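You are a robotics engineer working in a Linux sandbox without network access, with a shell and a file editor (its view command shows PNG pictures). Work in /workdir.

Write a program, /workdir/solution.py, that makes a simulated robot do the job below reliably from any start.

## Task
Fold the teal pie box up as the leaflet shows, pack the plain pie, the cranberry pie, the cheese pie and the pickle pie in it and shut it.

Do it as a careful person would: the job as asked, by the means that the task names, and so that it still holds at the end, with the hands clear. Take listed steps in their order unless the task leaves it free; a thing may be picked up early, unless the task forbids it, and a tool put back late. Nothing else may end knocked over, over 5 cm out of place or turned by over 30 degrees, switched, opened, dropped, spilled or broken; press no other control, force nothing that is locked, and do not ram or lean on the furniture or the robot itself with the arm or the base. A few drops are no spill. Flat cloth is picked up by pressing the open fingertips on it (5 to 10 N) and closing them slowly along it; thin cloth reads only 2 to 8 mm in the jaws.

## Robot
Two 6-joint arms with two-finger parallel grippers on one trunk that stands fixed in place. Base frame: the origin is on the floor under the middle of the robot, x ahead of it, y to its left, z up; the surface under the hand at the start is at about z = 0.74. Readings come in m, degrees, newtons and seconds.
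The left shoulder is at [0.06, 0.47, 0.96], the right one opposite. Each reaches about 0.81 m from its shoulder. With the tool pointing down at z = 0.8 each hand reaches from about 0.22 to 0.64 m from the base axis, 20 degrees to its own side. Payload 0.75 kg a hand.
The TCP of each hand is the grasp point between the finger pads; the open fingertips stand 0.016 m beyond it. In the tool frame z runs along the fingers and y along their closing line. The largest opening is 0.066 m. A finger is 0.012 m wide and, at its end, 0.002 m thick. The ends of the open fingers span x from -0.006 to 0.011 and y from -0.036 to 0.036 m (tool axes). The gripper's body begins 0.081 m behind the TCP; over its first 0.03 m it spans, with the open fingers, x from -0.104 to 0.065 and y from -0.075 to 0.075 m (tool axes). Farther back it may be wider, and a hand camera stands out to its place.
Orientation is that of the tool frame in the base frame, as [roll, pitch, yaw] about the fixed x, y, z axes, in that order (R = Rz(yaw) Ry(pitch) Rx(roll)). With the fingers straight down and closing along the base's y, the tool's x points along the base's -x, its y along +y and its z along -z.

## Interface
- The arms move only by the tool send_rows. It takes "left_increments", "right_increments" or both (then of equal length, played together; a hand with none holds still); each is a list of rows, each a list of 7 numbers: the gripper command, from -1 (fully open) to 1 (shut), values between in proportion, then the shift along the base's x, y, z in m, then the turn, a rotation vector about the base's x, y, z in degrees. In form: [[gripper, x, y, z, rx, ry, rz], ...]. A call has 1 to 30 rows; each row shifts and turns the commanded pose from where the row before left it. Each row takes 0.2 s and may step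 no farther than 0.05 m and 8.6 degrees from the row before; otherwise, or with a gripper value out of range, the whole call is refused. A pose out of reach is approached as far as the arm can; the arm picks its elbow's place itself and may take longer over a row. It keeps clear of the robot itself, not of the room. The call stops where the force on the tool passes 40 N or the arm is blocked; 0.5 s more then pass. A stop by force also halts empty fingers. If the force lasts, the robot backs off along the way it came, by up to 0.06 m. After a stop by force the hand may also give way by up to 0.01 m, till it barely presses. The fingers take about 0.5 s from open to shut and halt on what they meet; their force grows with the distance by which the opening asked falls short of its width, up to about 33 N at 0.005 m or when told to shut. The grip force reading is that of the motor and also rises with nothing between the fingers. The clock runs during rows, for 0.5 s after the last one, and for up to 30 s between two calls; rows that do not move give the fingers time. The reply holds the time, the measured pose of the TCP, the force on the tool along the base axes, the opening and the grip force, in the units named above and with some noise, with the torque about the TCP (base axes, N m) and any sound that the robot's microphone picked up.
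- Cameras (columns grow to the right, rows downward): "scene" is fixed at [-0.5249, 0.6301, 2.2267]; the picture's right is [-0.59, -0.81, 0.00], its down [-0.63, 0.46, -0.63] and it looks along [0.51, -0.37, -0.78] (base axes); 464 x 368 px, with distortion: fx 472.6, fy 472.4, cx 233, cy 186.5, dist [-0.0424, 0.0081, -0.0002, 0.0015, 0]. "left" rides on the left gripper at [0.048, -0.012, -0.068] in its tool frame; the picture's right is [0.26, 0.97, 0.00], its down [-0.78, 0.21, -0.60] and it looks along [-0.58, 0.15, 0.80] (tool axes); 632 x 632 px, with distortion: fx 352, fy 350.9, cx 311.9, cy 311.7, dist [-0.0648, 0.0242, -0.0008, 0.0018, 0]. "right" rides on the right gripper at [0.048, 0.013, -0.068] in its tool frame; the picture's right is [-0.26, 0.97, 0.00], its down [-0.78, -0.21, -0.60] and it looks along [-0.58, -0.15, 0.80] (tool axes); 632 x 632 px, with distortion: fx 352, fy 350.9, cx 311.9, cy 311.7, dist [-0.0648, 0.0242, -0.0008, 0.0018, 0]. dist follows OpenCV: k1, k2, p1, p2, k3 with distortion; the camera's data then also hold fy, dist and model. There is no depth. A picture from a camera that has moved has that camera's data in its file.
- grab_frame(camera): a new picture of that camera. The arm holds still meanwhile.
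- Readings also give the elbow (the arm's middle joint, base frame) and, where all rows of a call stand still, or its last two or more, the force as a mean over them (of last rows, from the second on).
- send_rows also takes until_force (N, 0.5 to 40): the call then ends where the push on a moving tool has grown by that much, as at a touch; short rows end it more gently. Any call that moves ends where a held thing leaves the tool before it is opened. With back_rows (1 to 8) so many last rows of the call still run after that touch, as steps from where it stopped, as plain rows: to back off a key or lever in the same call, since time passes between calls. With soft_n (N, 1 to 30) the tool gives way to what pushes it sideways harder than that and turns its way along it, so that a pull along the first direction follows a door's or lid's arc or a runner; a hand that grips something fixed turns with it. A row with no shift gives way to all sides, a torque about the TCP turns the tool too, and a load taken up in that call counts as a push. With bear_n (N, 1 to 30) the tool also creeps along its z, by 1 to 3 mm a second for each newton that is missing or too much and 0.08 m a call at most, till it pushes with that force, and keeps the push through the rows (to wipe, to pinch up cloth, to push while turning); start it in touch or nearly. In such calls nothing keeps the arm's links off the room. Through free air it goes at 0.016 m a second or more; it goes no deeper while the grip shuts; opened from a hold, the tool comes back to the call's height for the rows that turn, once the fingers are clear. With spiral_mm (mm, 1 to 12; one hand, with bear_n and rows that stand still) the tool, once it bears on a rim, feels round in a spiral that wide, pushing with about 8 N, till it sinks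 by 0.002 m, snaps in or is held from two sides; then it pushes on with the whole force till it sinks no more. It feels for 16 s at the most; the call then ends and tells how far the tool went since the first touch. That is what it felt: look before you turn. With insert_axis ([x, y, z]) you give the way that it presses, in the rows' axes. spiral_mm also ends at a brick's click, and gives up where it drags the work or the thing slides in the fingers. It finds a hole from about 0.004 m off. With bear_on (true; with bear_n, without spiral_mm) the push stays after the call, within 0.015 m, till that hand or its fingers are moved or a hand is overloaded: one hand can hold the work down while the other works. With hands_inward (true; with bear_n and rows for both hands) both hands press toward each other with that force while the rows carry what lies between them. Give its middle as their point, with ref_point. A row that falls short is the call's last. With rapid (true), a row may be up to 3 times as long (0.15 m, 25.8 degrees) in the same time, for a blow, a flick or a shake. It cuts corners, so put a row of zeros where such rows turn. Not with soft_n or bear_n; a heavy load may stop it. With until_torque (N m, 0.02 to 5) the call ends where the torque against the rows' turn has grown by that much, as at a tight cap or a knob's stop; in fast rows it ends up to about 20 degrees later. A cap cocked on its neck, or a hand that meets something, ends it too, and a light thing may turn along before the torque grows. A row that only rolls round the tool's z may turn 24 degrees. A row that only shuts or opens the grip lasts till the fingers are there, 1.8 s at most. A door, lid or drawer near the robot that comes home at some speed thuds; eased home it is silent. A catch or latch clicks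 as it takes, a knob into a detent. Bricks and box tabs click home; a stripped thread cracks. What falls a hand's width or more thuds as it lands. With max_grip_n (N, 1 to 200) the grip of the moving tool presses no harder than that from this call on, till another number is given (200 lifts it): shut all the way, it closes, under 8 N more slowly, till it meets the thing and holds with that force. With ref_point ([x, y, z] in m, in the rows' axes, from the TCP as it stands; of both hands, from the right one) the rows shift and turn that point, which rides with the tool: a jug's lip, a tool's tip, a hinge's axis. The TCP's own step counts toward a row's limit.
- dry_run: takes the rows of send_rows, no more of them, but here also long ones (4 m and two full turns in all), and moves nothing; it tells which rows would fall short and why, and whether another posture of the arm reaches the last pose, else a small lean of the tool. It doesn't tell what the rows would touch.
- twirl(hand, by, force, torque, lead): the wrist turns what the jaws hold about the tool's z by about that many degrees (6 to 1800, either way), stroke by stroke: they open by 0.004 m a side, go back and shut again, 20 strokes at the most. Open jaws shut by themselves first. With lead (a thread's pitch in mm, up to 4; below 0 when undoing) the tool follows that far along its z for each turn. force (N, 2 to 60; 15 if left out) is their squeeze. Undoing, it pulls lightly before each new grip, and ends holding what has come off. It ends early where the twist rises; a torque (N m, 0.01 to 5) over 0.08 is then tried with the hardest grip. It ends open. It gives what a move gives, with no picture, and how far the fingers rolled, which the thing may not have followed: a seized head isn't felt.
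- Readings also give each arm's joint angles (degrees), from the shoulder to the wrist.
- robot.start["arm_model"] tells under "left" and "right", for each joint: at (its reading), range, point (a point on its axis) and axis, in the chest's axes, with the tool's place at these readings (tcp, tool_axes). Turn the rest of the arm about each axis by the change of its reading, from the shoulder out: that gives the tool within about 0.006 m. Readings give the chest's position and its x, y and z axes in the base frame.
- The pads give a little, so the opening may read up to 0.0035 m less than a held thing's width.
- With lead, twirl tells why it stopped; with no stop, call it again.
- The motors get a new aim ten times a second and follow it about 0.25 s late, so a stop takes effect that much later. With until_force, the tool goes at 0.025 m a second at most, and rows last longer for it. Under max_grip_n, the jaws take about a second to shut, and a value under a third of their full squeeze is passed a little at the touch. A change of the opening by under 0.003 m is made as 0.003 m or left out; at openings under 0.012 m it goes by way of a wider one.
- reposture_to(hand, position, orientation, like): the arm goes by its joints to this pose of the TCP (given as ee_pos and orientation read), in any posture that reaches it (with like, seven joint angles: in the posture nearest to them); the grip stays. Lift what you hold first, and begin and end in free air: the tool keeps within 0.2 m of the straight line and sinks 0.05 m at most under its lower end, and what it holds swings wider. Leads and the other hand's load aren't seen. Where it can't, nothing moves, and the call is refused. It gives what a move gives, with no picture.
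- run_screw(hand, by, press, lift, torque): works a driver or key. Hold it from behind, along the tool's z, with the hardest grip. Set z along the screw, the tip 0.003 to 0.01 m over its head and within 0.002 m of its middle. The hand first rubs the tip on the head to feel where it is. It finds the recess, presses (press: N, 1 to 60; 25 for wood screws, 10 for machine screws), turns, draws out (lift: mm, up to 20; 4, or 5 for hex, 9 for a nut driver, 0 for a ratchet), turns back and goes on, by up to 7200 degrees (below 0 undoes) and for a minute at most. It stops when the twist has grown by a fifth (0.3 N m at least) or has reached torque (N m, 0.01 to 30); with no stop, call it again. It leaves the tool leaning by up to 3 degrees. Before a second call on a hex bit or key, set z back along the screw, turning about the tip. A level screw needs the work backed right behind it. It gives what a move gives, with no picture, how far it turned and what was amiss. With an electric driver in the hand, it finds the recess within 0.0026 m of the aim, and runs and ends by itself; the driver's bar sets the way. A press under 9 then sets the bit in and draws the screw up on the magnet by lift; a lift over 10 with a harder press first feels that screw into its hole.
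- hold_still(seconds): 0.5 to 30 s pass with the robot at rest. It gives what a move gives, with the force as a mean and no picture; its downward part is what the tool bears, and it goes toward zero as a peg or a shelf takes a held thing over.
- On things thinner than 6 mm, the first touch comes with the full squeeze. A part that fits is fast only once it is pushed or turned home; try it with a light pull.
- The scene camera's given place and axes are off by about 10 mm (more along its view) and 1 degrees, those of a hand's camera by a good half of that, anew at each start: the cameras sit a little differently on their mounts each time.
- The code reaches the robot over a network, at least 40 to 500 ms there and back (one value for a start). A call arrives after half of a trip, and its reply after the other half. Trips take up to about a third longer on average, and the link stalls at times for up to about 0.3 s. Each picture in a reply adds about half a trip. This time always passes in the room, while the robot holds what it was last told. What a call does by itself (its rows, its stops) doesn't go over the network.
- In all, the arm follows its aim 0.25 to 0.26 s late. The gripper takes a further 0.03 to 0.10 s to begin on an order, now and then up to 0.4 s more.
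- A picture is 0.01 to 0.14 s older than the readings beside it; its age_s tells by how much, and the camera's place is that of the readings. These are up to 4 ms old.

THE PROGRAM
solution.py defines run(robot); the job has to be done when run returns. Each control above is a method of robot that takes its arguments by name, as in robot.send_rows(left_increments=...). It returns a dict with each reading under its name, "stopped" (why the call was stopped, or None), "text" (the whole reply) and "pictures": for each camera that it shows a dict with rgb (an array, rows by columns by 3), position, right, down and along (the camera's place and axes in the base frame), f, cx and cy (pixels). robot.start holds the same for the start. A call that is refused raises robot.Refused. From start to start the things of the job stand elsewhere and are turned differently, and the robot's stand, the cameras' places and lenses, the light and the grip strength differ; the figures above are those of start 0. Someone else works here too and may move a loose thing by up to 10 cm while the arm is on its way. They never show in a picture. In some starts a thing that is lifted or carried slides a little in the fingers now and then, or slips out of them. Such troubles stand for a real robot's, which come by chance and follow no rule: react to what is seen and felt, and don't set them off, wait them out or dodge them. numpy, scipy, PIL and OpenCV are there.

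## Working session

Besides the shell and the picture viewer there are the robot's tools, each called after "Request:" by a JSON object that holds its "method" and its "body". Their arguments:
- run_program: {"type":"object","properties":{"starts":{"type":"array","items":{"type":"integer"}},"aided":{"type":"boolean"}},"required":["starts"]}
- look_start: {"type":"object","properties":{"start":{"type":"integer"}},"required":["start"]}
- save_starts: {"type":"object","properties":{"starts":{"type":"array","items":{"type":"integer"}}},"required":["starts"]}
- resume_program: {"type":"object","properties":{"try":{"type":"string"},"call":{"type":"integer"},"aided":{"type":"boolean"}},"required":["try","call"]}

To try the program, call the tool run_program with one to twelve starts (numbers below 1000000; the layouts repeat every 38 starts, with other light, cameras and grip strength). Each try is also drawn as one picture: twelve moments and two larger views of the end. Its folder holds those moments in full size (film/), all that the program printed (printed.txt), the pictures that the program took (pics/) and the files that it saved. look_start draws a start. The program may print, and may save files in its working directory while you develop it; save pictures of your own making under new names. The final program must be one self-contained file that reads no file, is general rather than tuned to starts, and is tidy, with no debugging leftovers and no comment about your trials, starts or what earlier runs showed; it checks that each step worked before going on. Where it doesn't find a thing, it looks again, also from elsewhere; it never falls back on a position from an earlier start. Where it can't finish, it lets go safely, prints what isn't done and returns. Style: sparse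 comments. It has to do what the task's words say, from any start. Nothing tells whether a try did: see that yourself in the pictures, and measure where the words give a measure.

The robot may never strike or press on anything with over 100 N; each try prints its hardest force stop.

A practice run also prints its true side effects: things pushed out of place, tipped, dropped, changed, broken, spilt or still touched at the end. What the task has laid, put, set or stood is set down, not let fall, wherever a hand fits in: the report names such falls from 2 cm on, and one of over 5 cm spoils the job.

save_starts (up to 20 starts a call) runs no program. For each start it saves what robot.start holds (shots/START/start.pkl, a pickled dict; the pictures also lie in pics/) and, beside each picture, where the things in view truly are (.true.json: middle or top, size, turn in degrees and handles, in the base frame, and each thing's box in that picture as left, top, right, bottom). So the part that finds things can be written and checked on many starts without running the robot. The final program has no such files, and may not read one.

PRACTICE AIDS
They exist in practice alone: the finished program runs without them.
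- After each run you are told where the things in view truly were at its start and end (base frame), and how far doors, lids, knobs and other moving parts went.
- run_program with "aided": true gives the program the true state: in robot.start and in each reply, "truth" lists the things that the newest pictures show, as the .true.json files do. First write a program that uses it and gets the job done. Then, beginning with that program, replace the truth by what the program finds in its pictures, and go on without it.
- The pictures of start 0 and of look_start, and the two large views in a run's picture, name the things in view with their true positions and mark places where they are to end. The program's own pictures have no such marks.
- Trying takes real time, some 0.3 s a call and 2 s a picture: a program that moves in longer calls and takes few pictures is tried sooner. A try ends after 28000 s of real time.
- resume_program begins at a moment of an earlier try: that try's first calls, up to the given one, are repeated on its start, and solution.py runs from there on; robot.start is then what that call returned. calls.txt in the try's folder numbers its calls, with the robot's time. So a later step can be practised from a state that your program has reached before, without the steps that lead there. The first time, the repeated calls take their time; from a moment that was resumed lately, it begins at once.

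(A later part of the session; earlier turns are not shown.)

```bash
cd /workdir && cat src/70_fold.py src/75_lid.py
```

```text
# ---------------------------------------------------------------- folding

HOOK_OPENING, WRING_FORCE = 44.0, 14.0
LOCKED = {"front": 89.5, "ridge": 80.0, "inner": 99.0} | {name + n: 90.0 for name in ("side", "fear") for n in SIGN.values()}
CREASE_LENGTH = {name: 40.0 if "ear" in name else 160.0 if name[:4] in ("wing", "flap") else 176.0 for name in CREASES}

# A free edge by which a crease is folded: its panel, the way to the crease, places along it with the spots for the
# holding hand, and how far the creases in between give under the load.
Edge = namedtuple("Edge", "crease panel inward places flex")


def rest_after(peak):
    return max(0.6 * (peak - 15), 0.7 * peak - 18, 0)


def side_edge(s):
    return Edge("side" + SIGN[s], "side" + SIGN[s], -s * X, [
        (vec(s * 131.85, y), [(abs(dx - 25) / 60 + (abs(v - y) / 60) ** 2, vec(-s * dx, v))
                              for dx in (10, 40) for v in range(-75, 76, 25) if abs(v - y) <= 80]) for y in (-60, 0, 60)], {})


def floor_spots(*ys):
    return [(abs(x) / 80 + k / 10, vec(x, y)) for k, y in enumerate(ys) for x in (-25, 0, 25)]


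def front_edge(x=0.0, spots=floor_spots(30, 0, 55)):
    return Edge("front", "inner", Y, [(vec(x, -185.3), spots)], {"ridge": 7, "inner": 7})


def lid_edge(crease, flex):
    return Edge(crease, "flap", -Y, [(vec(x, 346.2), floor_spots(0, -25, 25, -45)) for x in (0, -30, 30)], flex)


def loaded(box, edge, angle, load=1.0):
    """The carton with an edge's crease at an angle and the creases in between bent by a share of the full load."""
    return box.bent({edge.crease: angle} | {c: box.angles[c] + k * min(load, 1) for c, k in edge.flex.items()})


def pad_cost(box, inward, finger, lean_wanted):
    """How well each tool orientation turns a finger's pad to an edge, leaning back from it like a spatula."""
    pad = -finger * ORIENTATIONS[:, :, 1]
    lean = np.degrees(np.arcsin(pad[:, 2]))
    askew = np.degrees(np.arccos(np.clip(unit(pad[:, :2]) @ box.way(*inward)[:2], -1, 1)))
    roll = np.degrees(np.arcsin(np.abs(ORIENTATIONS[:, 2, 0])))
    cost = ((lean - lean_wanted) / 16) ** 2 + (askew / 22) ** 2 + (roll / 45) ** 2
    return np.where((lean > 7) & (lean < lean_wanted + 14) & (askew < 26), cost, np.inf)


def nip_cost(box, inward, finger):
    """The lowest corner of the fingertip has to meet the edge first: a higher one slips over it."""
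    corner = -np.sign(ORIENTATIONS[:, 2:, 0]) * ORIENTATIONS[:, :, 0] * TIP_WIDTH
    ahead = corner @ box.way(*inward)
    return np.where((ahead > 0.9) & (corner[:, 2] < -0.9), pad_cost(box, inward, finger, 14) + ((ahead - 1.8) / 4) ** 2, np.inf)


def hook_cost(box, inward, finger):
    return pad_cost(box, inward, finger, 25)


def crease_force(box, crease, p, bend=60.0):
    """The force at p that holds a crease bent so far beyond its rest."""
    F = box.frames()[crease]
    way = np.cross(F[:3, :3] @ PANELS[crease][2], p - apply(F, vec(*PANELS[crease][1], 0)))
    return way / (way @ way) * CREASE_LENGTH[crease] * np.clip(bend / 36, 0, 1.15)


def nip_stops(box, edge, place, R, finger, top, preload):
    """A fingertip presses on the cut edge of a flat panel and takes it up by friction."""
    inward, start = box.way(*edge.inward), box.angles[edge.crease]
    p = box.point(edge.panel, *place, -CARD / 2)
    gap = max(p[2] - TABLE, 0)
    under, down = min(gap, 7) * (0.25 * inward - Z), -Z * (gap < 7)

    def stop(p, push=NO_FORCE, shape=box, way=Z):
        return Stop(standing(R, HOOK_OPENING, finger, p + under), HOOK_OPENING, push, shape, way)

    stops = [stop(p - inward * 11 + Z * 36), stop(p - inward * 7), stop(p - inward * 7, 3 * down), stop(p, inward + 2 * down),
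             stop(p, inward * preload + 2 * down)]
    for angle in np.linspace(start, top, 8)[1:]:
        shape = loaded(box, edge, angle, (angle - start) / 20)
        p = shape.point(edge.panel, *place, -CARD / 2)
        lift = crease_force(shape, edge.crease, p, 2.4 * (angle - start))
        chord = unit(np.cross(box.way(*PANELS[edge.crease][2]), lift))
        stops.append(stop(p, chord * preload + lift, shape, unit(lift)))
    after = box.bent({c: max(rest_after(shape.angles[c]), box.angles[c]) for c in (edge.crease, *edge.flex)})
    return stops + [stop(p, NO_FORCE, shape), stop(p - inward * 20 + Z * 12, NO_FORCE, after)]


def hooked(box, edge, place, R, finger, gap=0.0, depth=13.0):
    """The tool's pose with a finger reaching round a panel's free edge to its outer face."""
    F = box.frames()[edge.panel][:3, :3]
    pad = -finger * R[:, 1]
    share = pad @ F[:, 2] if pad @ F @ edge.inward > 0 else 1.0
    for d in np.arange(depth, -1, -0.7):
        T = touching(box, edge.panel, *(place + edge.inward[:2] * d * share), R, HOOK_OPENING, finger)
        if apply(T, finger_points(HOOK_OPENING))[:, 2].min() > TABLE - 0.3:
            break
    return shifted(T, -box.way(*edge.inward) * gap)


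def hook_stops(box, edge, place, R, finger, peak, depth=13.0):
    """A finger gets behind a panel that stands ajar and folds it to the peak angle. The last four stops let it go."""
    start, pad = box.angles[edge.crease], -finger * R[:, 1]
    up = unit(np.cross(pad, box.way(*PANELS[edge.crease][2])))
    up *= np.sign(up[2])
    first, gap = hooked(box, edge, place, R, finger, 7, depth), box.point(edge.panel, *place)[2] - TABLE - 2.5
    down = -3 * Z * (gap < depth)
    stops = [Stop(shifted(first, up * (depth + 20)), HOOK_OPENING, NO_FORCE, box), Stop(first, HOOK_OPENING, down, box)]
    for angle in np.r_[start, start + 5, np.linspace(start + 12, peak, int((peak - start) / 14) + 1)]:
        shape = loaded(box, edge, angle, (angle - start) / 12)
        F = shape.frames()[edge.panel][:3, :3]
        along = F @ edge.inward
        T = hooked(shape, edge, place, R, finger, depth=np.interp(-pad @ along, [-0.55, 0], [min(gap, depth), depth]))
        force = crease_force(shape, edge.crease, apply(T, fingertip(HOOK_OPENING, finger)), (angle - start + 3) * (1 + (start < 25)))
        force += unit(force) * np.clip(0.5 * (angle - 132), 0, 7) * edge.crease.startswith("side")
        slope = np.clip(1.2 * (pad @ along) / max(pad @ unit(force), 0.05), 0, 2.0)
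        push = force + along * (np.linalg.norm(force) + 0.5) * slope + down * (angle == start)
        stops.append(Stop(T, HOOK_OPENING, push, shape, unit(force)))
    rest = rest_after(peak)
    for angle, load in (((2 * peak + rest) / 3, 0.5), ((peak + 2 * rest) / 3, 0.2), (rest, 0)):
        shape = loaded(box, edge, angle, load)
        T = hooked(shape, edge, place, R, finger, 6 * (angle == rest), depth)
        stops.append(Stop(T, HOOK_OPENING, load * crease_force(shape, edge.crease, apply(T, fingertip(HOOK_OPENING, finger))), shape))
    return stops + [Stop(shifted(stops[-1].T, up * (depth + 25)), HOOK_OPENING, NO_FORCE, shape)]


def prop_stops(box, edge, *how):
    """A finger gets under the front edge of the carton while it is tipped up, and breaks the front crease once it is down."""
    return hook_stops(box.bent({"front": 13}), edge, *how, peak=44, depth=18)


def ear_spot(ear, reach=40.0, height=15.0):
    return (1 if ear[-1] == "+" else -1) * (86.5 + height), (1 if ear[0] == "b" else -1) * (88.3 + reach)


def ear_cost(box, ear, finger):
    """The fingertip has to meet an ear first: a push high up tips the side in and jams the ear on the floor."""
    ribs = np.array([(x, finger * y, -1) for x in (0.206, -0.362) for y in (0, 0.425)])
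    normals = np.array([box.bent({ear: a}).frames()[ear][:3, 2] for a in (0, 35)])
    overhang = np.einsum("nij,rj,ki->nrk", ORIENTATIONS, ribs, normals).max((1, 2))
    facing = -finger * ORIENTATIONS[:, :, 1] @ normals[0]
    tilt = np.degrees(np.arccos(-ORIENTATIONS[:, 2, 2]))
    return np.where((overhang < 0.06) & (facing > 0.6) & (tilt < 43), (tilt / 40) ** 2 + 4 * np.maximum(overhang + 0.05, 0), np.inf)


def ear_stops(box, ear, R, finger, peak):
    """A finger sweeps an ear round its upright crease."""
    start, rest = box.angles[ear], rest_after(peak)
    up = unit(Z - R[:, 2])

    def stop(angle, load, gap=0.0, lift=0.0):
        shape = box.bent({ear: angle})
        push = load * crease_force(shape, ear, shape.point(ear, *ear_spot(ear)))
        return Stop(shifted(touching(shape, ear, *ear_spot(ear), R, HOOK_OPENING, finger, gap), up * lift), HOOK_OPENING, push, shape)

    return [stop(start, 0, 12, 50), stop(start, 0, 12)] + [stop(a, a > start) for a in np.linspace(start, peak, 9)] + \
        [stop((2 * peak + rest) / 3, 0.5), stop((peak + 2 * rest) / 3, 0), stop(rest, 0, 7), stop(rest, 0, 7, 50)]


def roll_stops(box, u, roll, finger, lean):
    """One finger rolls the inner wall over the front wall; the other backs the front wall up, and the two squeeze low down."""
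    start, rolled = min(box.angles["front"], 80), box.angles["ridge"] + box.angles["inner"]
    astride = rolled > 65

    def stop(front, total, load=1.0, gap=0.0, lift=0.0):
        ridge = np.interp(total, [0, rolled, max(rolled + 40, 115), 180], [0, box.angles["ridge"], 70, 90])
        shape = box.bent({"front": front, "ridge": ridge, "inner": total - ridge})
        tilt = np.interp(total, [100, 165], [lean, 0])
        R = box.T[:3, :3] @ rot(X * (tilt + (90 - front) * astride)) @ rot(Y * roll) @ aim(-Z, -finger * X)
        T = touching(shape, "inner", u, -143.5 - np.interp(total, [110, 147], [20, 32]), R, 0, finger, gap)
        height = apply(inv(shape.frames()["front"]) @ T, fingertip(0))[2]
        opening = np.clip((height + CARD / 2 + 1) / cos(tilt) + gap, 42 * (total < 90 and not astride), 62)
        T = shifted(T, lift * (-R[:, 2] if astride else Z)) @ pose(-Y * finger * opening / 2)
        force = load * crease_force(shape, "front" if front < 90 else "ridge", apply(T, fingertip(opening, finger)))
        return Stop(T, opening, force * [0, 0, 1] if total > 100 and front == 90 else force, shape)

    def squeeze(y, z, opening, wring=0):
        R = box.T[:3, :3] @ rot(-X * wring) @ rot(Y * roll) @ aim(-Z, -finger * X)
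        return Stop(pose(box.at(u, y, z) - R @ fingertip(0), R), opening, NO_FORCE, box.bent(LOCKED))

    last = [squeeze(*s) for s in ((-81, 12, 25), (-84, 10, 18), (-88, 11, 0), (-88, 11, 0, 12), (-88, 11, 24), (-88, 65, 24))]
    if rolled > 150 and start == 80:
        return [squeeze(-81, 65, 36), squeeze(-81, 20, 34)] + last
    rolled = min(rolled, 130)
    return [stop(start, rolled, 0, 8, 42), stop(start, rolled, 0, 8)] + \
        [stop(a, rolled + 13 * (a - start) / (90 - start), (a - start) / (90 - start)) for a in np.linspace(start, 89.9, 4)] + \
        [stop(90, total) for total in np.linspace(min(rolled + 28, 144), 147, 10 - int(rolled / 18))] + last


class Folder(Planner):
    def plan_edge(self, edge, stops, angles, cost, hands=HANDS, **how):
        """The best plan, over places, hands and fingers, for a stroke on a free edge."""
        groups, turn = [], self.box.T[:3, :3].T
        for (place, spots), hand in product(edge.places, hands):
            points = [loaded(self.box, edge, a, a != angles[0]).point(edge.panel, *place) for a in angles]
            options = [(k, finger, lambda box, R=turn @ R, finger=finger, place=place: stops(box, edge, place, box.T[:3, :3] @ R, finger, **how))
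                       for finger in (1, -1) for k, R in self.reachable(hand, points, cost(self.box, edge.inward, finger), HOOK_OPENING, finger)]
            groups.append((hand, options, [edge.panel, edge.crease], spots))
        return self.best_of(groups)

    def plan_nip(self, edge, top, preload):
        return self.plan_edge(edge, nip_stops, (0, top), nip_cost, top=top, preload=preload)

    def plan_hook(self, edge, peak):
        start = self.box.angles[edge.crease]
        return self.plan_edge(edge, hook_stops, (start, (start + peak) / 2, peak), hook_cost, peak=peak)

    def plan_prop(self):
        """The best plan for getting under the flat front wall, with the other hand's plan for tipping the carton as its hold."""
        plans = []
        for s, hand in product(self.upright_sides(), HANDS):
            tip = self.choose(hand, side_grasps(tip_stops, s, (0, -25, 25)), ["side" + SIGN[s]], tries=6)
            plan = tip and self.plan_edge(front_edge(s * 48, None), prop_stops, (13, 44), lambda *how: pad_cost(*how, 36), [self.other(hand)])
            if plan and self.apart(plan, tip):
                plans.append(plan._replace(cost=plan.cost + tip.cost, hold=tip))
        return min(plans, key=lambda plan: plan.cost, default=None)

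    def plan_ear(self, ear, peak):
        turn, end = self.box.T[:3, :3].T, np.sign(ear_spot(ear)[1])
        points = [self.box.bent({ear: a}).point(ear, *ear_spot(ear)) for a in (0, 70, peak)]
        spots = floor_spots(-end * 20, -end * 50) + (floor_spots(90) if end < 0 else [])
        return self.best_of([(hand, [(k, finger, lambda box, R=turn @ R, finger=finger: ear_stops(box, ear, box.T[:3, :3] @ R, finger, peak))
                                     for finger in (1, -1) for k, R in self.reachable(
                                         hand, points, ear_cost(self.box, ear, finger), HOOK_OPENING, finger)], [ear], spots)
                             for hand in HANDS])

    def plan_roll(self):
        options = [((roll / 30) ** 2 + abs(u) / 30 + abs(lean - 22) / 20, finger, lambda box, how=(u, roll, finger, lean): roll_stops(box, *how))
                   for u in (0, -20, 20) for roll in range(-40, 41, 10) for finger in (1, -1) for lean in (22, 12)]
        return self.best_of([(hand, options, ["front", "ridge", "inner"], floor_spots(50, 25, 75)) for hand in HANDS])

    def nip(self, plan):
        stops = self.begin(plan)
        for part in (stops[1:3], stops[3:4], stops[4:5]):
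            self.stroke(plan.hand, part, step=3.5)
        if self.drive(plan.hand, stops[5:-2], step=3, follow=True):
            self.stroke(plan.hand, stops[-2:])
            self.box = stops[-1].box
        return plan.hand

    def hook(self, plan, seconds):
        stops = self.begin(plan)
        self.stroke(plan.hand, stops[1:2])
        if self.drive(plan.hand, stops[2:-4] + stops[-5:-4]):
            self.pause(seconds)
            self.stroke(plan.hand, stops[-4:], step=7)
            self.box = stops[-1].box
        return plan.hand

    def prop(self, plan):
        hand, mate = plan.hand, plan.hold.hand
        stops, tips = self.begin(plan._replace(hold=None)), self.begin(plan.hold)
        self.stroke(mate, tips[1:2] + tips[2:3] * 5 + tips[3:4], step=4)
        self.stroke(hand, stops[1:3], step=4)
        self.stroke(mate, tips[4:6], step=4)
        if self.drive(hand, stops[3:-4]):
            self.stroke(hand, stops[-4:], step=7)
            self.box = stops[-1].box
        self.stroke(mate, tips[6:7] + tips[7:8] * 3 + tips[8:])
        return hand

    def sweep(self, plan, seconds):
        stops = self.begin(plan)
        self.stroke(plan.hand, stops[:-4])
        self.pause(seconds)
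        self.stroke(plan.hand, stops[-4:], step=7)
        self.box = stops[-1].box
        return plan.hand

    def latch(self, hand, upright, wrung):
        """Squeezes the double wall thin, then wrings it, which drives the tabs down into their slots."""
        arm, self.heard = self[hand], ""
        for cycle in range(3):
            start = upright._replace(T=blend(upright.T, wrung.T, -0.35 * (cycle > 0)))
            for squeeze in range(4):
                if squeeze == 0 or arm.opening > 9.5:
                    again = [start._replace(opening=arm.opening + 4)] * 3 * (cycle + squeeze > 0)
                    self.stroke(hand, again + [start] * 8, max_grip_n=FULL_FORCE)
            if self.heard.count("click") < 2:
                self.stroke(hand, [start] * 6 + [start._replace(T=blend(start.T, wrung.T, t)) for t in np.linspace(0, 1, 16)] + [wrung] * 4,
                            max_grip_n=WRING_FORCE)
            if self.heard.count("click") >= 2:
                break
        return "click" in self.heard

    def roll(self, plan):
        """Rolls the inner wall in and squeezes it till its tabs click home."""
        stops, arm = self.begin(plan), self[plan.hand]
        self.stroke(plan.hand, stops[:2])
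        for stop in stops[2:-4]:
            self.stroke(plan.hand, [stop], step=3)
            if arm.lag[2] < (-10 if stop.push.any() else -13):
                self.stroke(plan.hand, [Stop(shifted(arm.T, self.box.way(0, -y, z)), 46, NO_FORCE, None)
                                        for y, z in ((0, 0), (10, 25), (30, 55))])
                return plan.hand
        clicked = self.latch(plan.hand, *stops[-4:-2])
        self.stroke(plan.hand, stops[-2:-1] * 4 + stops[-1:], max_grip_n=FULL_FORCE)
        self.box, self.fixed = stops[-1].box, {"ridge", "inner"} if clicked else set()
        return plan.hand
# ---------------------------------------------------------------- the lid

# For each panel that hangs on the lid: the way out from its crease, and points on the crease with the side to reach them from.
HEMS = {"wing" + SIGN[s]: (s * X, [(vec(s * 82.1, y, 0), s) for y in (279, 270)]) for s in SIGN} | {
    "flap": (Y, [(vec(x, 309.6, 0), side) for x in (0, -35, 35) for side in (1, -1)])}
HEM_WIDTH = 36.6


def raise_stops(box, u, lean, flip, bend, pull):
    """The fingers take the lid by its flap and pull on it as they swing it up, which brings the back wall along."""
    grasp = grasp_at(vec(u, 322, 0), rot(Z * lean) @ -Y, flip)

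    def stop(back, lid, opening=0, force=0.0):
        shape = box.bent({"back": back, "lid": lid, "flap": np.interp(back + lid, [80, 118], [0, -bend])})
        return Stop(shape.frames()["flap"] @ grasp, opening, shape.frames()["lid"][:3, :3] @ vec(0, force, 0.12 * force), shape)

    back, lid = box.angles["back"], box.angles["lid"]
    lifted = stop(back, max(lid, 36 - back), 44)
    first = lifted._replace(T=shifted(lifted.T, box.point("flap", u, 322) - lifted.box.point("flap", u, 322)), box=box)
    last = stop(46, lid + 6, 26)
    return [backed(first, 45), first, lifted, lifted._replace(opening=0)] + \
        [stop(b, 28, force=pull) for b in np.linspace(back + 8, 90, 8)] + \
        [stop(76, 22, force=pull / 2), stop(62, 18), stop(46, lid + 6), last, backed(last, 45)]


def bend_stops(box, panel, point, lean, flip, lower, peak):
    """The fingers take a wing or the flap by its faces and turn it in, laying the lid back by a share meanwhile."""
    out = HEMS[panel][0]
    grasp = grasp_at(point + out * 19, rot(Z * lean) @ -out, flip)
    start, rest = box.angles[panel], rest_after(peak)

    def stop(angle, opening=0):
        keep = 1 - lower * np.clip((angle - start) / (peak - start), 0, 1)
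        shape = box.bent({panel: angle, "back": box.angles["back"] * keep, "lid": box.angles["lid"] * keep})
        return Stop(shape.frames()[panel] @ grasp, opening, NO_FORCE, shape)

    return [backed(stop(start, 36), 42), stop(start, 36)] + [stop(a) for a in np.linspace(start, peak, 9)] + \
        [stop(a) for a in np.linspace(peak, rest, 4)[1:]] + [stop(rest, 22), backed(stop(rest, 22), 42)]


def clamp_stops(box, panel, point, lean, flip, most, peak, reach=29.0):
    """One finger on the back of the lid and one on a standing wing or flap squeeze the corner between them flat."""
    out, F = HEMS[panel][0], box.frames()["lid"]
    start = box.angles[panel]

    def stop(angle, force=0.0, above=0.0, behind=0.0):
        tip = min(90 - angle / 2, most)
        turn = rot(np.cross(Z, out) * tip)
        R = turn @ grasp_at(point, rot(Z * lean) @ -out, flip)[:3, :3]
        p = point + out * (reach * cos(angle) + CARD / 2 * sin(angle)) + Z * (reach * sin(angle) - CARD / 2 * cos(angle))
        width = (p[2] + CARD / 2) / cos(tip) + behind + np.interp(angle, [95, 125], [3, -1.5])
        p = p + np.sign(R[:, 0] @ turn @ out) * R[:, 0] * TIP_WIDTH / 2 + turn @ Z * (above - width) / 2
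        return Stop(F @ pose(p, R) @ pose(-fingertip(0)), min(width + above, MAX_OPEN), F[:3, :3] @ -out * force, box.bent({panel: angle}))

    first, last = stop(start, 0, 11, 5), stop(peak, 0, 38, 6)._replace(box=box.bent({panel: rest_after(peak)}))
    return [backed(first, 55), first] + \
        [stop(a, np.interp(a, [start, start + 15, 115, 135], [0, 3, 3, 0])) for a in np.linspace(start, peak, 12)] + [last, backed(last, 60)]


class LidFolder(Folder):
    def plan_raise(self, pull):
        options = [(abs(u) / 40 + (lean / 45) ** 2 + bend / 40, 0, lambda box, how=(u, lean, flip, bend): raise_stops(box, *how, pull))
                   for u in (0, -25, 25) for lean in range(-45, 46, 15) for flip in (-1, 1) for bend in (0, 15, 30)]
        return self.best_of([(hand, options, ["flap"], floor_spots(10, -10, -30), 30) for hand in HANDS])

    def plan_bend(self, panel, peak):
        lowers = (0, 0.4, 0.8) if panel == "flap" else (0,)
        options = [((lean / 130) ** 2 + lower + i / 10, 0, lambda box, how=(point, side * lean, flip, lower): bend_stops(box, panel, *how, peak))
                   for i, (point, side) in enumerate(HEMS[panel][1]) for lean in range(0, 76, 5) for flip in (-1, 1) for lower in lowers]
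        return self.best_of([(hand, options, [panel], floor_spots(10, -10, -30), 30) for hand in HANDS])

    def plan_clamp(self, panel, peak):
        options = [((lean / 130) ** 2 + i / 10 + (50 - most) / 30, 0, lambda box, how=(point, side * lean, flip, most): clamp_stops(box, panel, *how, peak))
                   for i, (point, side) in enumerate(HEMS[panel][1]) for lean in range(0, 71, 10) for flip in (-1, 1) for most in (50, 40, 30)]
        return self.best_of([(hand, options, [panel, "lid"] + ["flap"], floor_spots(10, -10, -30), 30) for hand in HANDS])
```

```bash
cd /workdir && cat src/77_pies.py src/80_close.py src/90_job.py
```

```text
# ---------------------------------------------------------------- the pies

PIE_FORCE, PIE_WIDTH = 4.0, 2 * PIE_RADIUS
PACKED_TOP = CARD + PIE_HEIGHT
SLOTS = [vec(x, y, PACKED_TOP) for y in (38, -34) for x in (36, -36)]


def pie_grasp(top, heading, tilt):
    """The tool's pose with upright pads on the sides of a pie."""
    R = rot(Z * heading) @ rot(Y * tilt) @ aim(-Z, X)
    return pose(top - Z * 14 - R @ vec(TIP_X, 0, TIP_Z - 7.5), R)


def carry_stops(box, source, target, tilt, headings):
    """Above the pie, round it, shut; up, across and down; open and away."""
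    way = np.linspace(source, target, 7)
    P = box.outline()
    below = P[np.linalg.norm(P[:, None, :2] - np.linspace(source, target, 30)[:, :2], axis=-1).min(1) < 60, 2]
    level = max(below.max(initial=0), PIE_TOP + 5) + 16 + PIE_HEIGHT
    first, last = pie_grasp(source, headings[0], tilt), pie_grasp(target, headings[1], tilt)
    across = [pie_grasp(vec(*p[:2], level), heading, tilt) for p, heading in zip(way, np.linspace(*headings, 7))]
    return [Stop(T, opening, NO_FORCE, box) for T, opening in [
        (shifted(first, Z * 55), MAX_OPEN), (first, MAX_OPEN), (shifted(first, Z * 12), PIE_WIDTH), *((T, PIE_WIDTH) for T in across),
        (shifted(last, Z * 25), PIE_WIDTH), (last, PIE_WIDTH + 9), (shifted(last, Z * 30), PIE_WIDTH + 9),
        (shifted(last, Z * 70), PIE_WIDTH + 9)]]


class Packer(LidFolder):
    def pie_grasps(self, hand, top, tilt, opening):
        """The headings, best first with their costs, from which a hand gets at a pie."""
        headings, found = np.arange(-180, 180, 15.0), []
        ends = np.array([pie_grasp(top, heading, tilt) for heading in headings])
        room = np.minimum(*(ease(inverses(hand, pose(Z * z) @ ends) - self[hand].errors[:6]) for z in (0, 70)))
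        for heading, T, slack in zip(headings[room > 3], ends[room > 3], room[room > 3]):
            stops = [Stop(shifted(T, Z * z), opening, NO_FORCE, self.box) for z in (0, 25)]
            Q = self.joints_along(hand, stops)
            gap = -1 if Q is None else self.room_along(hand, Q, stops, ["floor"])
            if gap >= 0:
                found.append((6 / slack + 3 / (gap + 2), heading))
        return sorted(found)[:5]

    def plan_carry(self, kind, slot):
        source, groups = self.pies.pop(kind), []
        for hand in HANDS:
            options = []
            for tilt in range(-42, 43, 7):
                picks = self.pie_grasps(hand, source, tilt, MAX_OPEN)
                options += [(a + b + (tilt / 45) ** 2 + abs(end - start) / 400, 0,
                             lambda box, how=(tilt, (start, end)): carry_stops(box, self.pies.get(kind, source), box.at(*slot), *how))
                            for b, heading in (self.pie_grasps(hand, self.box.at(*slot), tilt, PIE_WIDTH + 9) if picks else ())
                            for a, start in picks for end in (heading - 360, heading, heading + 360) if abs(end - start) < 200]
            groups.append((hand, options, ["floor"], None, 6))
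        plan = self.best_of(groups)
        self.pies[kind] = source
        return plan

    def has_pie(self, hand):
        return self[hand].grip == 0 and PIE_WIDTH - 15 < self[hand].opening < PIE_WIDTH + 4

    def set_down(self, hand, down):
        self.move(hand, [shifted(down, Z * 14)], step=5, carrying=True)
        self.home_in(hand, 1.5, carrying=True)
        self.move(hand, [down], step=2.5, carrying=True)
        self.grip(hand, PIE_WIDTH + 9, 3)
        self.move(hand, [shifted(down, Z * z) for z in (30, 70)], step=5)

    def carry(self, plan, kind, slot):
        """Takes a pie where it is seen and sets it down in its slot, or puts it back if the way there is cut short."""
        hand, arm = plan.hand, self[plan.hand]
        self.park(self.other(hand))
        self.take_up(plan)
        top, share = fit_pie(self.look(hand), self.pies[kind], 3.0)
        if share < 0.4 or np.linalg.norm(top - self.pies[kind]) > 16:
            raise Astray(f"the {kind} pie is not where it was")
        self.pies[kind] = top
        way = [stop.T for stop in plan.stops(self.box)]
        self.move(hand, [shifted(way[1], Z * 28)], step=5)
        self.home_in(hand, 1.5)
        self.move(hand, way[1:2], step=4)
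        self.grip(hand, 0, 8, max_grip_n=PIE_FORCE)
        taken, held = arm.T, apply(inv(arm.T), top)
        try:
            for part, step in ((way[2:3], 4), (way[3:-4], 12), ([], 0)):
                if not self.has_pie(hand):
                    raise Astray(f"the {kind} pie is not in the fingers")
                if part:
                    self.move(hand, part, step=step, turn=4, carrying=True)
            view = self.look(hand)
            top, share = fit_pie(view, apply(arm.T, held), 4.0)
            self.pies[kind] = top if share > 0.3 else apply(arm.T, held)
            self.observe(hand, view)
            turn = way[-3][:3, :3]
            self.set_down(hand, pose(self.box.at(*slot) - turn @ apply(inv(arm.T), self.pies[kind]), turn))
            self.pies[kind] = self.box.at(*slot)
        except Astray:
            if self.has_pie(hand):
                self.move(hand, [shifted(T, Z * (way[3] - T)[2, 3]) for T in (arm.T, taken)], step=10, carrying=True)
                self.set_down(hand, taken)
                self.pies[kind] = apply(taken, held)
            else:
                self.pies[kind] = vec(*apply(arm.T, held)[:2], PIE_TOP)
            raise
# ---------------------------------------------------------------- shutting the lid

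LID_AJAR = 70.0
# The front hand's tilt, place and push; the rear hand's tilt and downward push.
SHUTTING = ((30, -115, 0, 29, 3), (30, -100, 1.5, 29, 3), (30, -90, 3, 29, 3), (34, -82, 4.5, 29, 4), (40, -76, 6, 29, 5),
            (42, -75, 6, 29, 6), (42, -75, 6, 26, 8), (42, -75, 6, 23, 10), (42, -76, 6, 20, 12), (42, -78, 6, 17, 12),
            (42, -86, 3, 15, 11), (42, -110, 0, 14, 10), (42, -130, 0, 10, 12), (42, -130, 0, 8, 15))


def fork(end, tilt, yaw, flip):
    """A tool orientation in the box frame that points at the rear (end 1) or front (-1) with one finger over the other, and the lower finger."""
    R = rot(Z * yaw) @ aim(vec(0, -end * sin(tilt), -cos(tilt)), flip * X)
    return R, -end * flip


def rear_stops(box, u, yaw, flip):
    """The lower finger sets the back wall upright; then the hand turns about it, and the upper finger brings the lid over."""
    def stop(tilt, y, force, back=90.0, z=36.0):
        R, low = fork(1, tilt, yaw * tilt / 70, flip)
        T = pose(vec(u, y, z) - R @ fingertip(MAX_OPEN, low), R)
        tip = apply(T, fingertip(MAX_OPEN + 2 * TIP_THICK, -low)) - vec(0, 91.5 + 44.9 * cos(back), CARD / 2 + 44.9 * sin(back))
        shape = box.bent({"back": back, "lid": max(max(atan(tip[2], tip[1]) + 1, 52 * (force > 0 or y < far)) - back, box.angles["lid"])})
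        return Stop(box.T @ T, MAX_OPEN, box.way(0, -force, 0) - Z * 3 * cos(tilt) * (force > 0), shape, -box.way(*Y))

    back, lid = box.angles["back"], box.angles["lid"]
    far = 132 + 44.9 * cos(back) + (100 - 44.9 * sin(back)) / np.tan(np.radians(np.clip(back + lid, 40, 89)))
    return [stop(68, far, 0, back)] + [stop(68, y, f, b) for y, f, b in zip(np.linspace(far - 18, 93, 5), (0, 1, 2, 4, 7), np.linspace(back, 90, 5))] + \
        [stop(tilt, 93, force) for tilt, force in ((60, 8), (52, 8), (44, 7), (37, 5), (31, 3))]


def fence_stops(box, u, yaw, flip):
    """The shut fingers stand against the front wall."""
    R = box.T[:3, :3] @ fork(-1, 46, yaw, flip)[0]
    T = touching(box, "front", u, -124, R, 0, 0)
    return [Stop(shifted(T, box.way(0, -25, 30)), 0, NO_FORCE, box), Stop(shifted(T, box.way(0, -6, 0)), 0, NO_FORCE, box), Stop(T, 0, NO_FORCE, box)]


def horn_stops(box, u, yaw, flip):
    """The back of the shut fingers pushes the flap's edge in over the front wall and leads it down like a shoehorn."""
    def stop(tilt, y, force, z=58.0):
        R, low = fork(-1, tilt, yaw, flip)
        return Stop(box.T @ pose(vec(u, y, z) - R @ fingertip(2 * TIP_THICK, -low), R), 0, box.way(0, force, 0), box)

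    return [stop(32, -140, 0, 62)] + [stop(*row[:3]) for row in SHUTTING] + [stop(42, -150, 0, 90)]


def press_stops(box, u, yaw, flip):
    """The rear hand turns on about its lower finger, so that the upper one presses the lid down; the last three stops leave it."""
    def stop(tilt, forward, down, y=93.0, z=36.0):
        R, low = fork(1, tilt, yaw * tilt / 70, flip)
        shape = box.bent({"back": 90, "lid": np.interp(tilt, [8, 31], [90, LID_AJAR]), "flap": 90})
        return Stop(box.T @ pose(vec(u, y, z) - R @ fingertip(MAX_OPEN, low), R), MAX_OPEN, box.way(0, -forward, -down), shape)

    return [stop(tilt, force + 1, down) for _, _, force, tilt, down in SHUTTING] + \
        [stop(10, 0, 0, 98, 40), stop(14, 0, 0, 110, 70), stop(25, 0, 0, 135, 115)]


class Closer(Packer):
    def plan_shut(self):
        """Plans for the rear and the front hand, with the joint cost in the first; None if either has none."""
        ajar = {"back": 90, "lid": LID_AJAR}
        hows = [(abs(u) / 30 + (yaw / 20) ** 2, (u, yaw, flip)) for u in (0, -20, 20) for yaw in range(-20, 21, 10) for flip in (-1, 1)]
        rear, front = HANDS[::1 if cos(self.box.yaw) > 0 else -1]
        pushes = self.choose(rear, [(k, -how[2], lambda box, how=how: rear_stops(box, *how) + press_stops(box, *how)) for k, how in hows],
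                             ["back", "lid"], tries=30)
        guides = self.choose(front, [(k, 0, lambda box, how=how: fence_stops(box, *how) + horn_stops(box.bent(ajar | {"flap": 90}), *how))
                                     for k, how in hows], ["front", "ridge", "inner", "flap", "lid"], tries=30)
        return pushes and guides and pushes._replace(cost=(pushes.cost + guides.cost) / 2, hold=guides)

    def shut(self, plan):
        """Brings the lid over with its wings inside the sides, tucks the flap in and presses the lid home."""
        rear, front, count = plan.hand, plan.hold.hand, len(SHUTTING)
        self.take_up(plan._replace(hold=None))
        self.observe(rear)
        pushes = plan.stops(self.box)[:-count - 3]
        fence = self.begin(plan.hold)[:3]
        self.stroke(front, fence)
        self.duet({rear: pushes, front: [fence[-1]._replace(push=-0.8 * stop.push * [1, 1, 0]) for stop in pushes]})
        self.box = self.box.bent({"back": 90, "lid": LID_AJAR})
        guides = plan.hold.stops(self.box)[3:]
        self.stroke(front, [fence[1], guides[0]])
        self.observe(front)
        guides, pushes = plan.hold.stops(self.box)[4:], plan.stops(self.box)[-count - 3:]
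        extra, turn = np.zeros((2, 3)), self.box.T[:3, :3]
        for push, guide in zip(pushes[:count], guides):
            self.duet({hand: [stop._replace(T=shifted(stop.T, turn @ e))] for hand, stop, e in zip((rear, front), (push, guide), extra)}, 4)
            lags = np.array([self[rear].lag, self[front].lag]) @ turn - extra
            lags[1, 1] -= lags[0, 1]
            extra = np.clip(extra + 0.6 * lags * [0, 1, 1], [[0, -9, -12], [0, -5, -5]], [[0, 5, 5], [0, 12, 12]])
        self.pause(20)
        self.duet({rear: pushes[count:], front: guides[-1:] * 3})
        self.box = self.box.bent({"lid": 90, "flap": 90})
        return front
# ---------------------------------------------------------------- the job

# Places (x, y, yaw) at which the arms get at the carton well.
NEAR_SIDE, FAR_SIDE, MIDDLE = [(430, 70, 28), (440, 10, -28)], [(335, 60, 24), (335, 20, -24)], [(385, 45, -4)]
PACKING = [(345, -10, 0)]
LID_RANGE = {"back": (0, 95), "lid": (0, 100)}


class Job(Closer):
    def recover(self, doubts):
        """Draws the hands back and finds the carton anew."""
        for _ in range(3):
            try:
                for hand in sorted(HANDS, key=lambda h: h in self.holding):
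                    self.back_off(hand)
                hand = min(HANDS, key=lambda h: np.linalg.norm(SHOULDER[h] - self.box.T[:3, 3]))
                self.park(self.other(hand))
                return self.inspect(hand, doubts, 2)
            except Astray as error:
                last = error
        raise Trouble(last)

    def work(self, what, done, doubts, stroke, tries=6):
        """Makes strokes, looking at the result of each, until a step is seen to be done."""
        self.in_vain = []
        for attempt in range(tries + 1):
            before = self.box.angles
            if done(before):
                return
            if attempt == tries:
                raise Trouble(what)
            try:
                hand = stroke(before, attempt)
                self.back_off(hand)
                self.inspect(hand, doubts)
                self.wary = True
            except Astray:
                self.recover(doubts)
                self.wary = False
            gained = sum(abs(self.box.angles[crease] - before[crease]) for crease in doubts) > 5
            self.in_vain = [] if gained or self.last_way is None else self.in_vain + [self.last_way]

    def edge_height(self, edge):
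        return self.box.point(edge.panel, *edge.places[0][0])[2] - TABLE - CARD / 2

    def fold_side(self, s):
        edge, spots = side_edge(s), FAR_SIDE if s * cos(self.box.yaw) > 0 else NEAR_SIDE

        def stroke(angles, attempt):
            angle = angles[edge.crease]
            if angle < 6:
                return self.nip(self.situate(lambda: self.plan_nip(edge, 36, min(16 + attempt / 2, 18)), spots, 1.6))
            peak = 147 if angle < 70 else np.clip(147 + 1.4 * (90 - angle), 150, 158)
            return self.hook(self.situate(lambda: self.plan_hook(edge, peak), spots, 2.2), 30)

        self.work(f"the {edge.crease} wall is not up", lambda a: a[edge.crease] > 84,
                  {edge.crease: (0, 108)} | {ear + SIGN[s]: (-60, 20) for ear in ("fear", "bear")}, stroke, 9)

    def fold_ear(self, ear):
        self.work(f"the {ear} ear is not in", lambda a: a[ear] > 68, {ear: (-60, 105)},
                  lambda _, attempt: self.sweep(self.situate(lambda: self.plan_ear(ear, min(134 + 4 * attempt, 146)), MIDDLE, 1.45), 8))

    def fold_front(self):
        def stroke(angles, attempt):
            self.fixed = set()
            if self.edge_height(front_edge()) < 8:
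                return self.prop(self.situate(self.plan_prop, MIDDLE, 1.2))
            if angles["front"] < 35:
                return self.hook(self.situate(lambda: self.plan_hook(front_edge(), 90), MIDDLE, 1.2), 3)
            return self.roll(self.situate(self.plan_roll, MIDDLE, 1.0))

        self.work("the front wall is not locked", lambda a: self.fixed and a["front"] > 80,
                  {"front": (0, 99), "ridge": (0, 99), "inner": (0, 108)}, stroke, 9)

    def raise_lid(self):
        edge = lid_edge("lid", {"back": 11, "flap": 5})

        def stroke(angles, attempt):
            if self.edge_height(edge) < 24:
                return self.nip(self.situate(lambda: self.plan_nip(edge, min(30 + 3 * attempt, 39), 8), MIDDLE, 1.1))
            return self.play_plan(self.situate(lambda: self.plan_raise(min(6 + attempt, 10)), MIDDLE, 1.3), -6, 30)

        self.work("the back wall is not up", lambda a: a["back"] > 33, LID_RANGE | {"flap": (-30, 45)}, stroke)

    def fold_hem(self, panel, enough, bend):
        def stroke(angles, attempt):
            if angles[panel] < 58 or panel == "flap":
                return self.play_plan(self.situate(lambda: self.plan_bend(panel, bend + 2 * attempt), MIDDLE, 1.4), -6, 3)
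            return self.play_plan(self.situate(lambda: self.plan_clamp(panel, min(160 + 2 * attempt, 168)), MIDDLE, 1.6), -3, 10)

        self.work(f"the lid's {panel} is not folded in", lambda a: a[panel] > enough, LID_RANGE | {panel: (-15, 120)}, stroke)

    def slots(self):
        shoulder = min(SHOULDER.values(), key=lambda p: np.linalg.norm(p - self.pies[PIES[-1]]))
        return sorted(SLOTS, key=lambda slot: -np.linalg.norm(self.box.at(*slot) - shoulder))

    def stow(self, kind):
        self.box = self.box.holding(apply(inv(self.box.T), self.pies.pop(kind)))

    def plan_packing(self):
        """The dearest of the plans for the pies and for the lid after them; None if one of them has none."""
        box, pies, plans = self.box, dict(self.pies), [self.plan_shut()]
        for kind, slot in zip(PIES, self.slots()):
            if plans[-1]:
                plans.append(self.plan_carry(kind, slot))
                self.pies[kind] = self.box.at(*slot)
                self.stow(kind)
        self.box, self.pies = box, pies
        return plans[-1] and max(plans, key=lambda plan: plan.cost)

    def pack(self, kind, slot):
        def miss():
            return np.linalg.norm((self.pies[kind] - self.box.at(*slot))[:2])

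        for _ in range(6):
            source = self.pies[kind]
            try:
                plan = self.situate(lambda: self.plan_carry(kind, slot), PACKING, np.inf)
                self.carry(plan, kind, slot)
                self.pies[kind], share = fit_pie(self.look(plan.hand), self.pies[kind])
                if share > 0.3 and miss() < 12:
                    return self.stow(kind)
            except Astray:
                self.recover({})
            if not self.seek_pies([kind], [self.pies[kind], source, (source + self.box.at(*slot)) / 2]):
                break
            if miss() < 12:
                return self.stow(kind)
        raise Trouble(f"the {kind} pie is not packed")

    def pack_pies(self):
        for hand in HANDS:
            self.let_go(hand)
        self.situate(self.plan_packing, PACKING, 3.6)
        for kind, slot in zip(PIES, self.slots()):
            self.pack(kind, slot)

    def shut_lid(self):
        self.work("the lid is not shut", lambda a: a["back"] + a["lid"] > 177, {"back": (21, 96), "lid": (0, 99), "flap": (-9, 100)},
                  lambda *_: self.shut(self.situate(self.plan_shut, PACKING, 1.5)), 3)

    def steps(self):
        far = lambda: 1 if cos(self.box.yaw) > 0 else -1
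        return [
            ("finding the things", self.survey),
            ("folding up the sides", lambda: [self.fold_side(s * far()) for s in (1, -1)]),
            ("folding in the front ears", lambda: [self.fold_ear("fear" + n) for n in SIGN.values()]),
            ("locking the front wall", self.fold_front),
            ("folding in the back ears", lambda: [self.fold_ear("bear" + n) for n in SIGN.values()]),
            ("raising the back wall", self.raise_lid),
            ("folding the wings", lambda: [self.fold_hem("wing" + n, 89, 124) for n in SIGN.values()]),
            ("folding the flap", lambda: self.fold_hem("flap", 48, 106)),
            ("packing the pies", self.pack_pies),
            ("shutting the lid", self.shut_lid),
        ]

    def withdraw(self):
        for act in (self.back_off, self.park):
            for hand in sorted(HANDS, key=lambda h: h in self.holding):
                try:
                    act(hand)
                except Trouble as error:
                    print(f"The {hand} hand is not clear: {error}")


def run(robot):
    job = Job(robot)
    steps = job.steps()
    for index, (_, step) in enumerate(steps):
        try:
            step()
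        except (Trouble, robot.Refused) as error:
            print(f"Stopped: {error}. Not done: {', '.join(name for name, _ in steps[index:])}.")
            break
    else:
        print("The box is folded, packed and shut.")
    if job.box is not None:
        job.withdraw()
```

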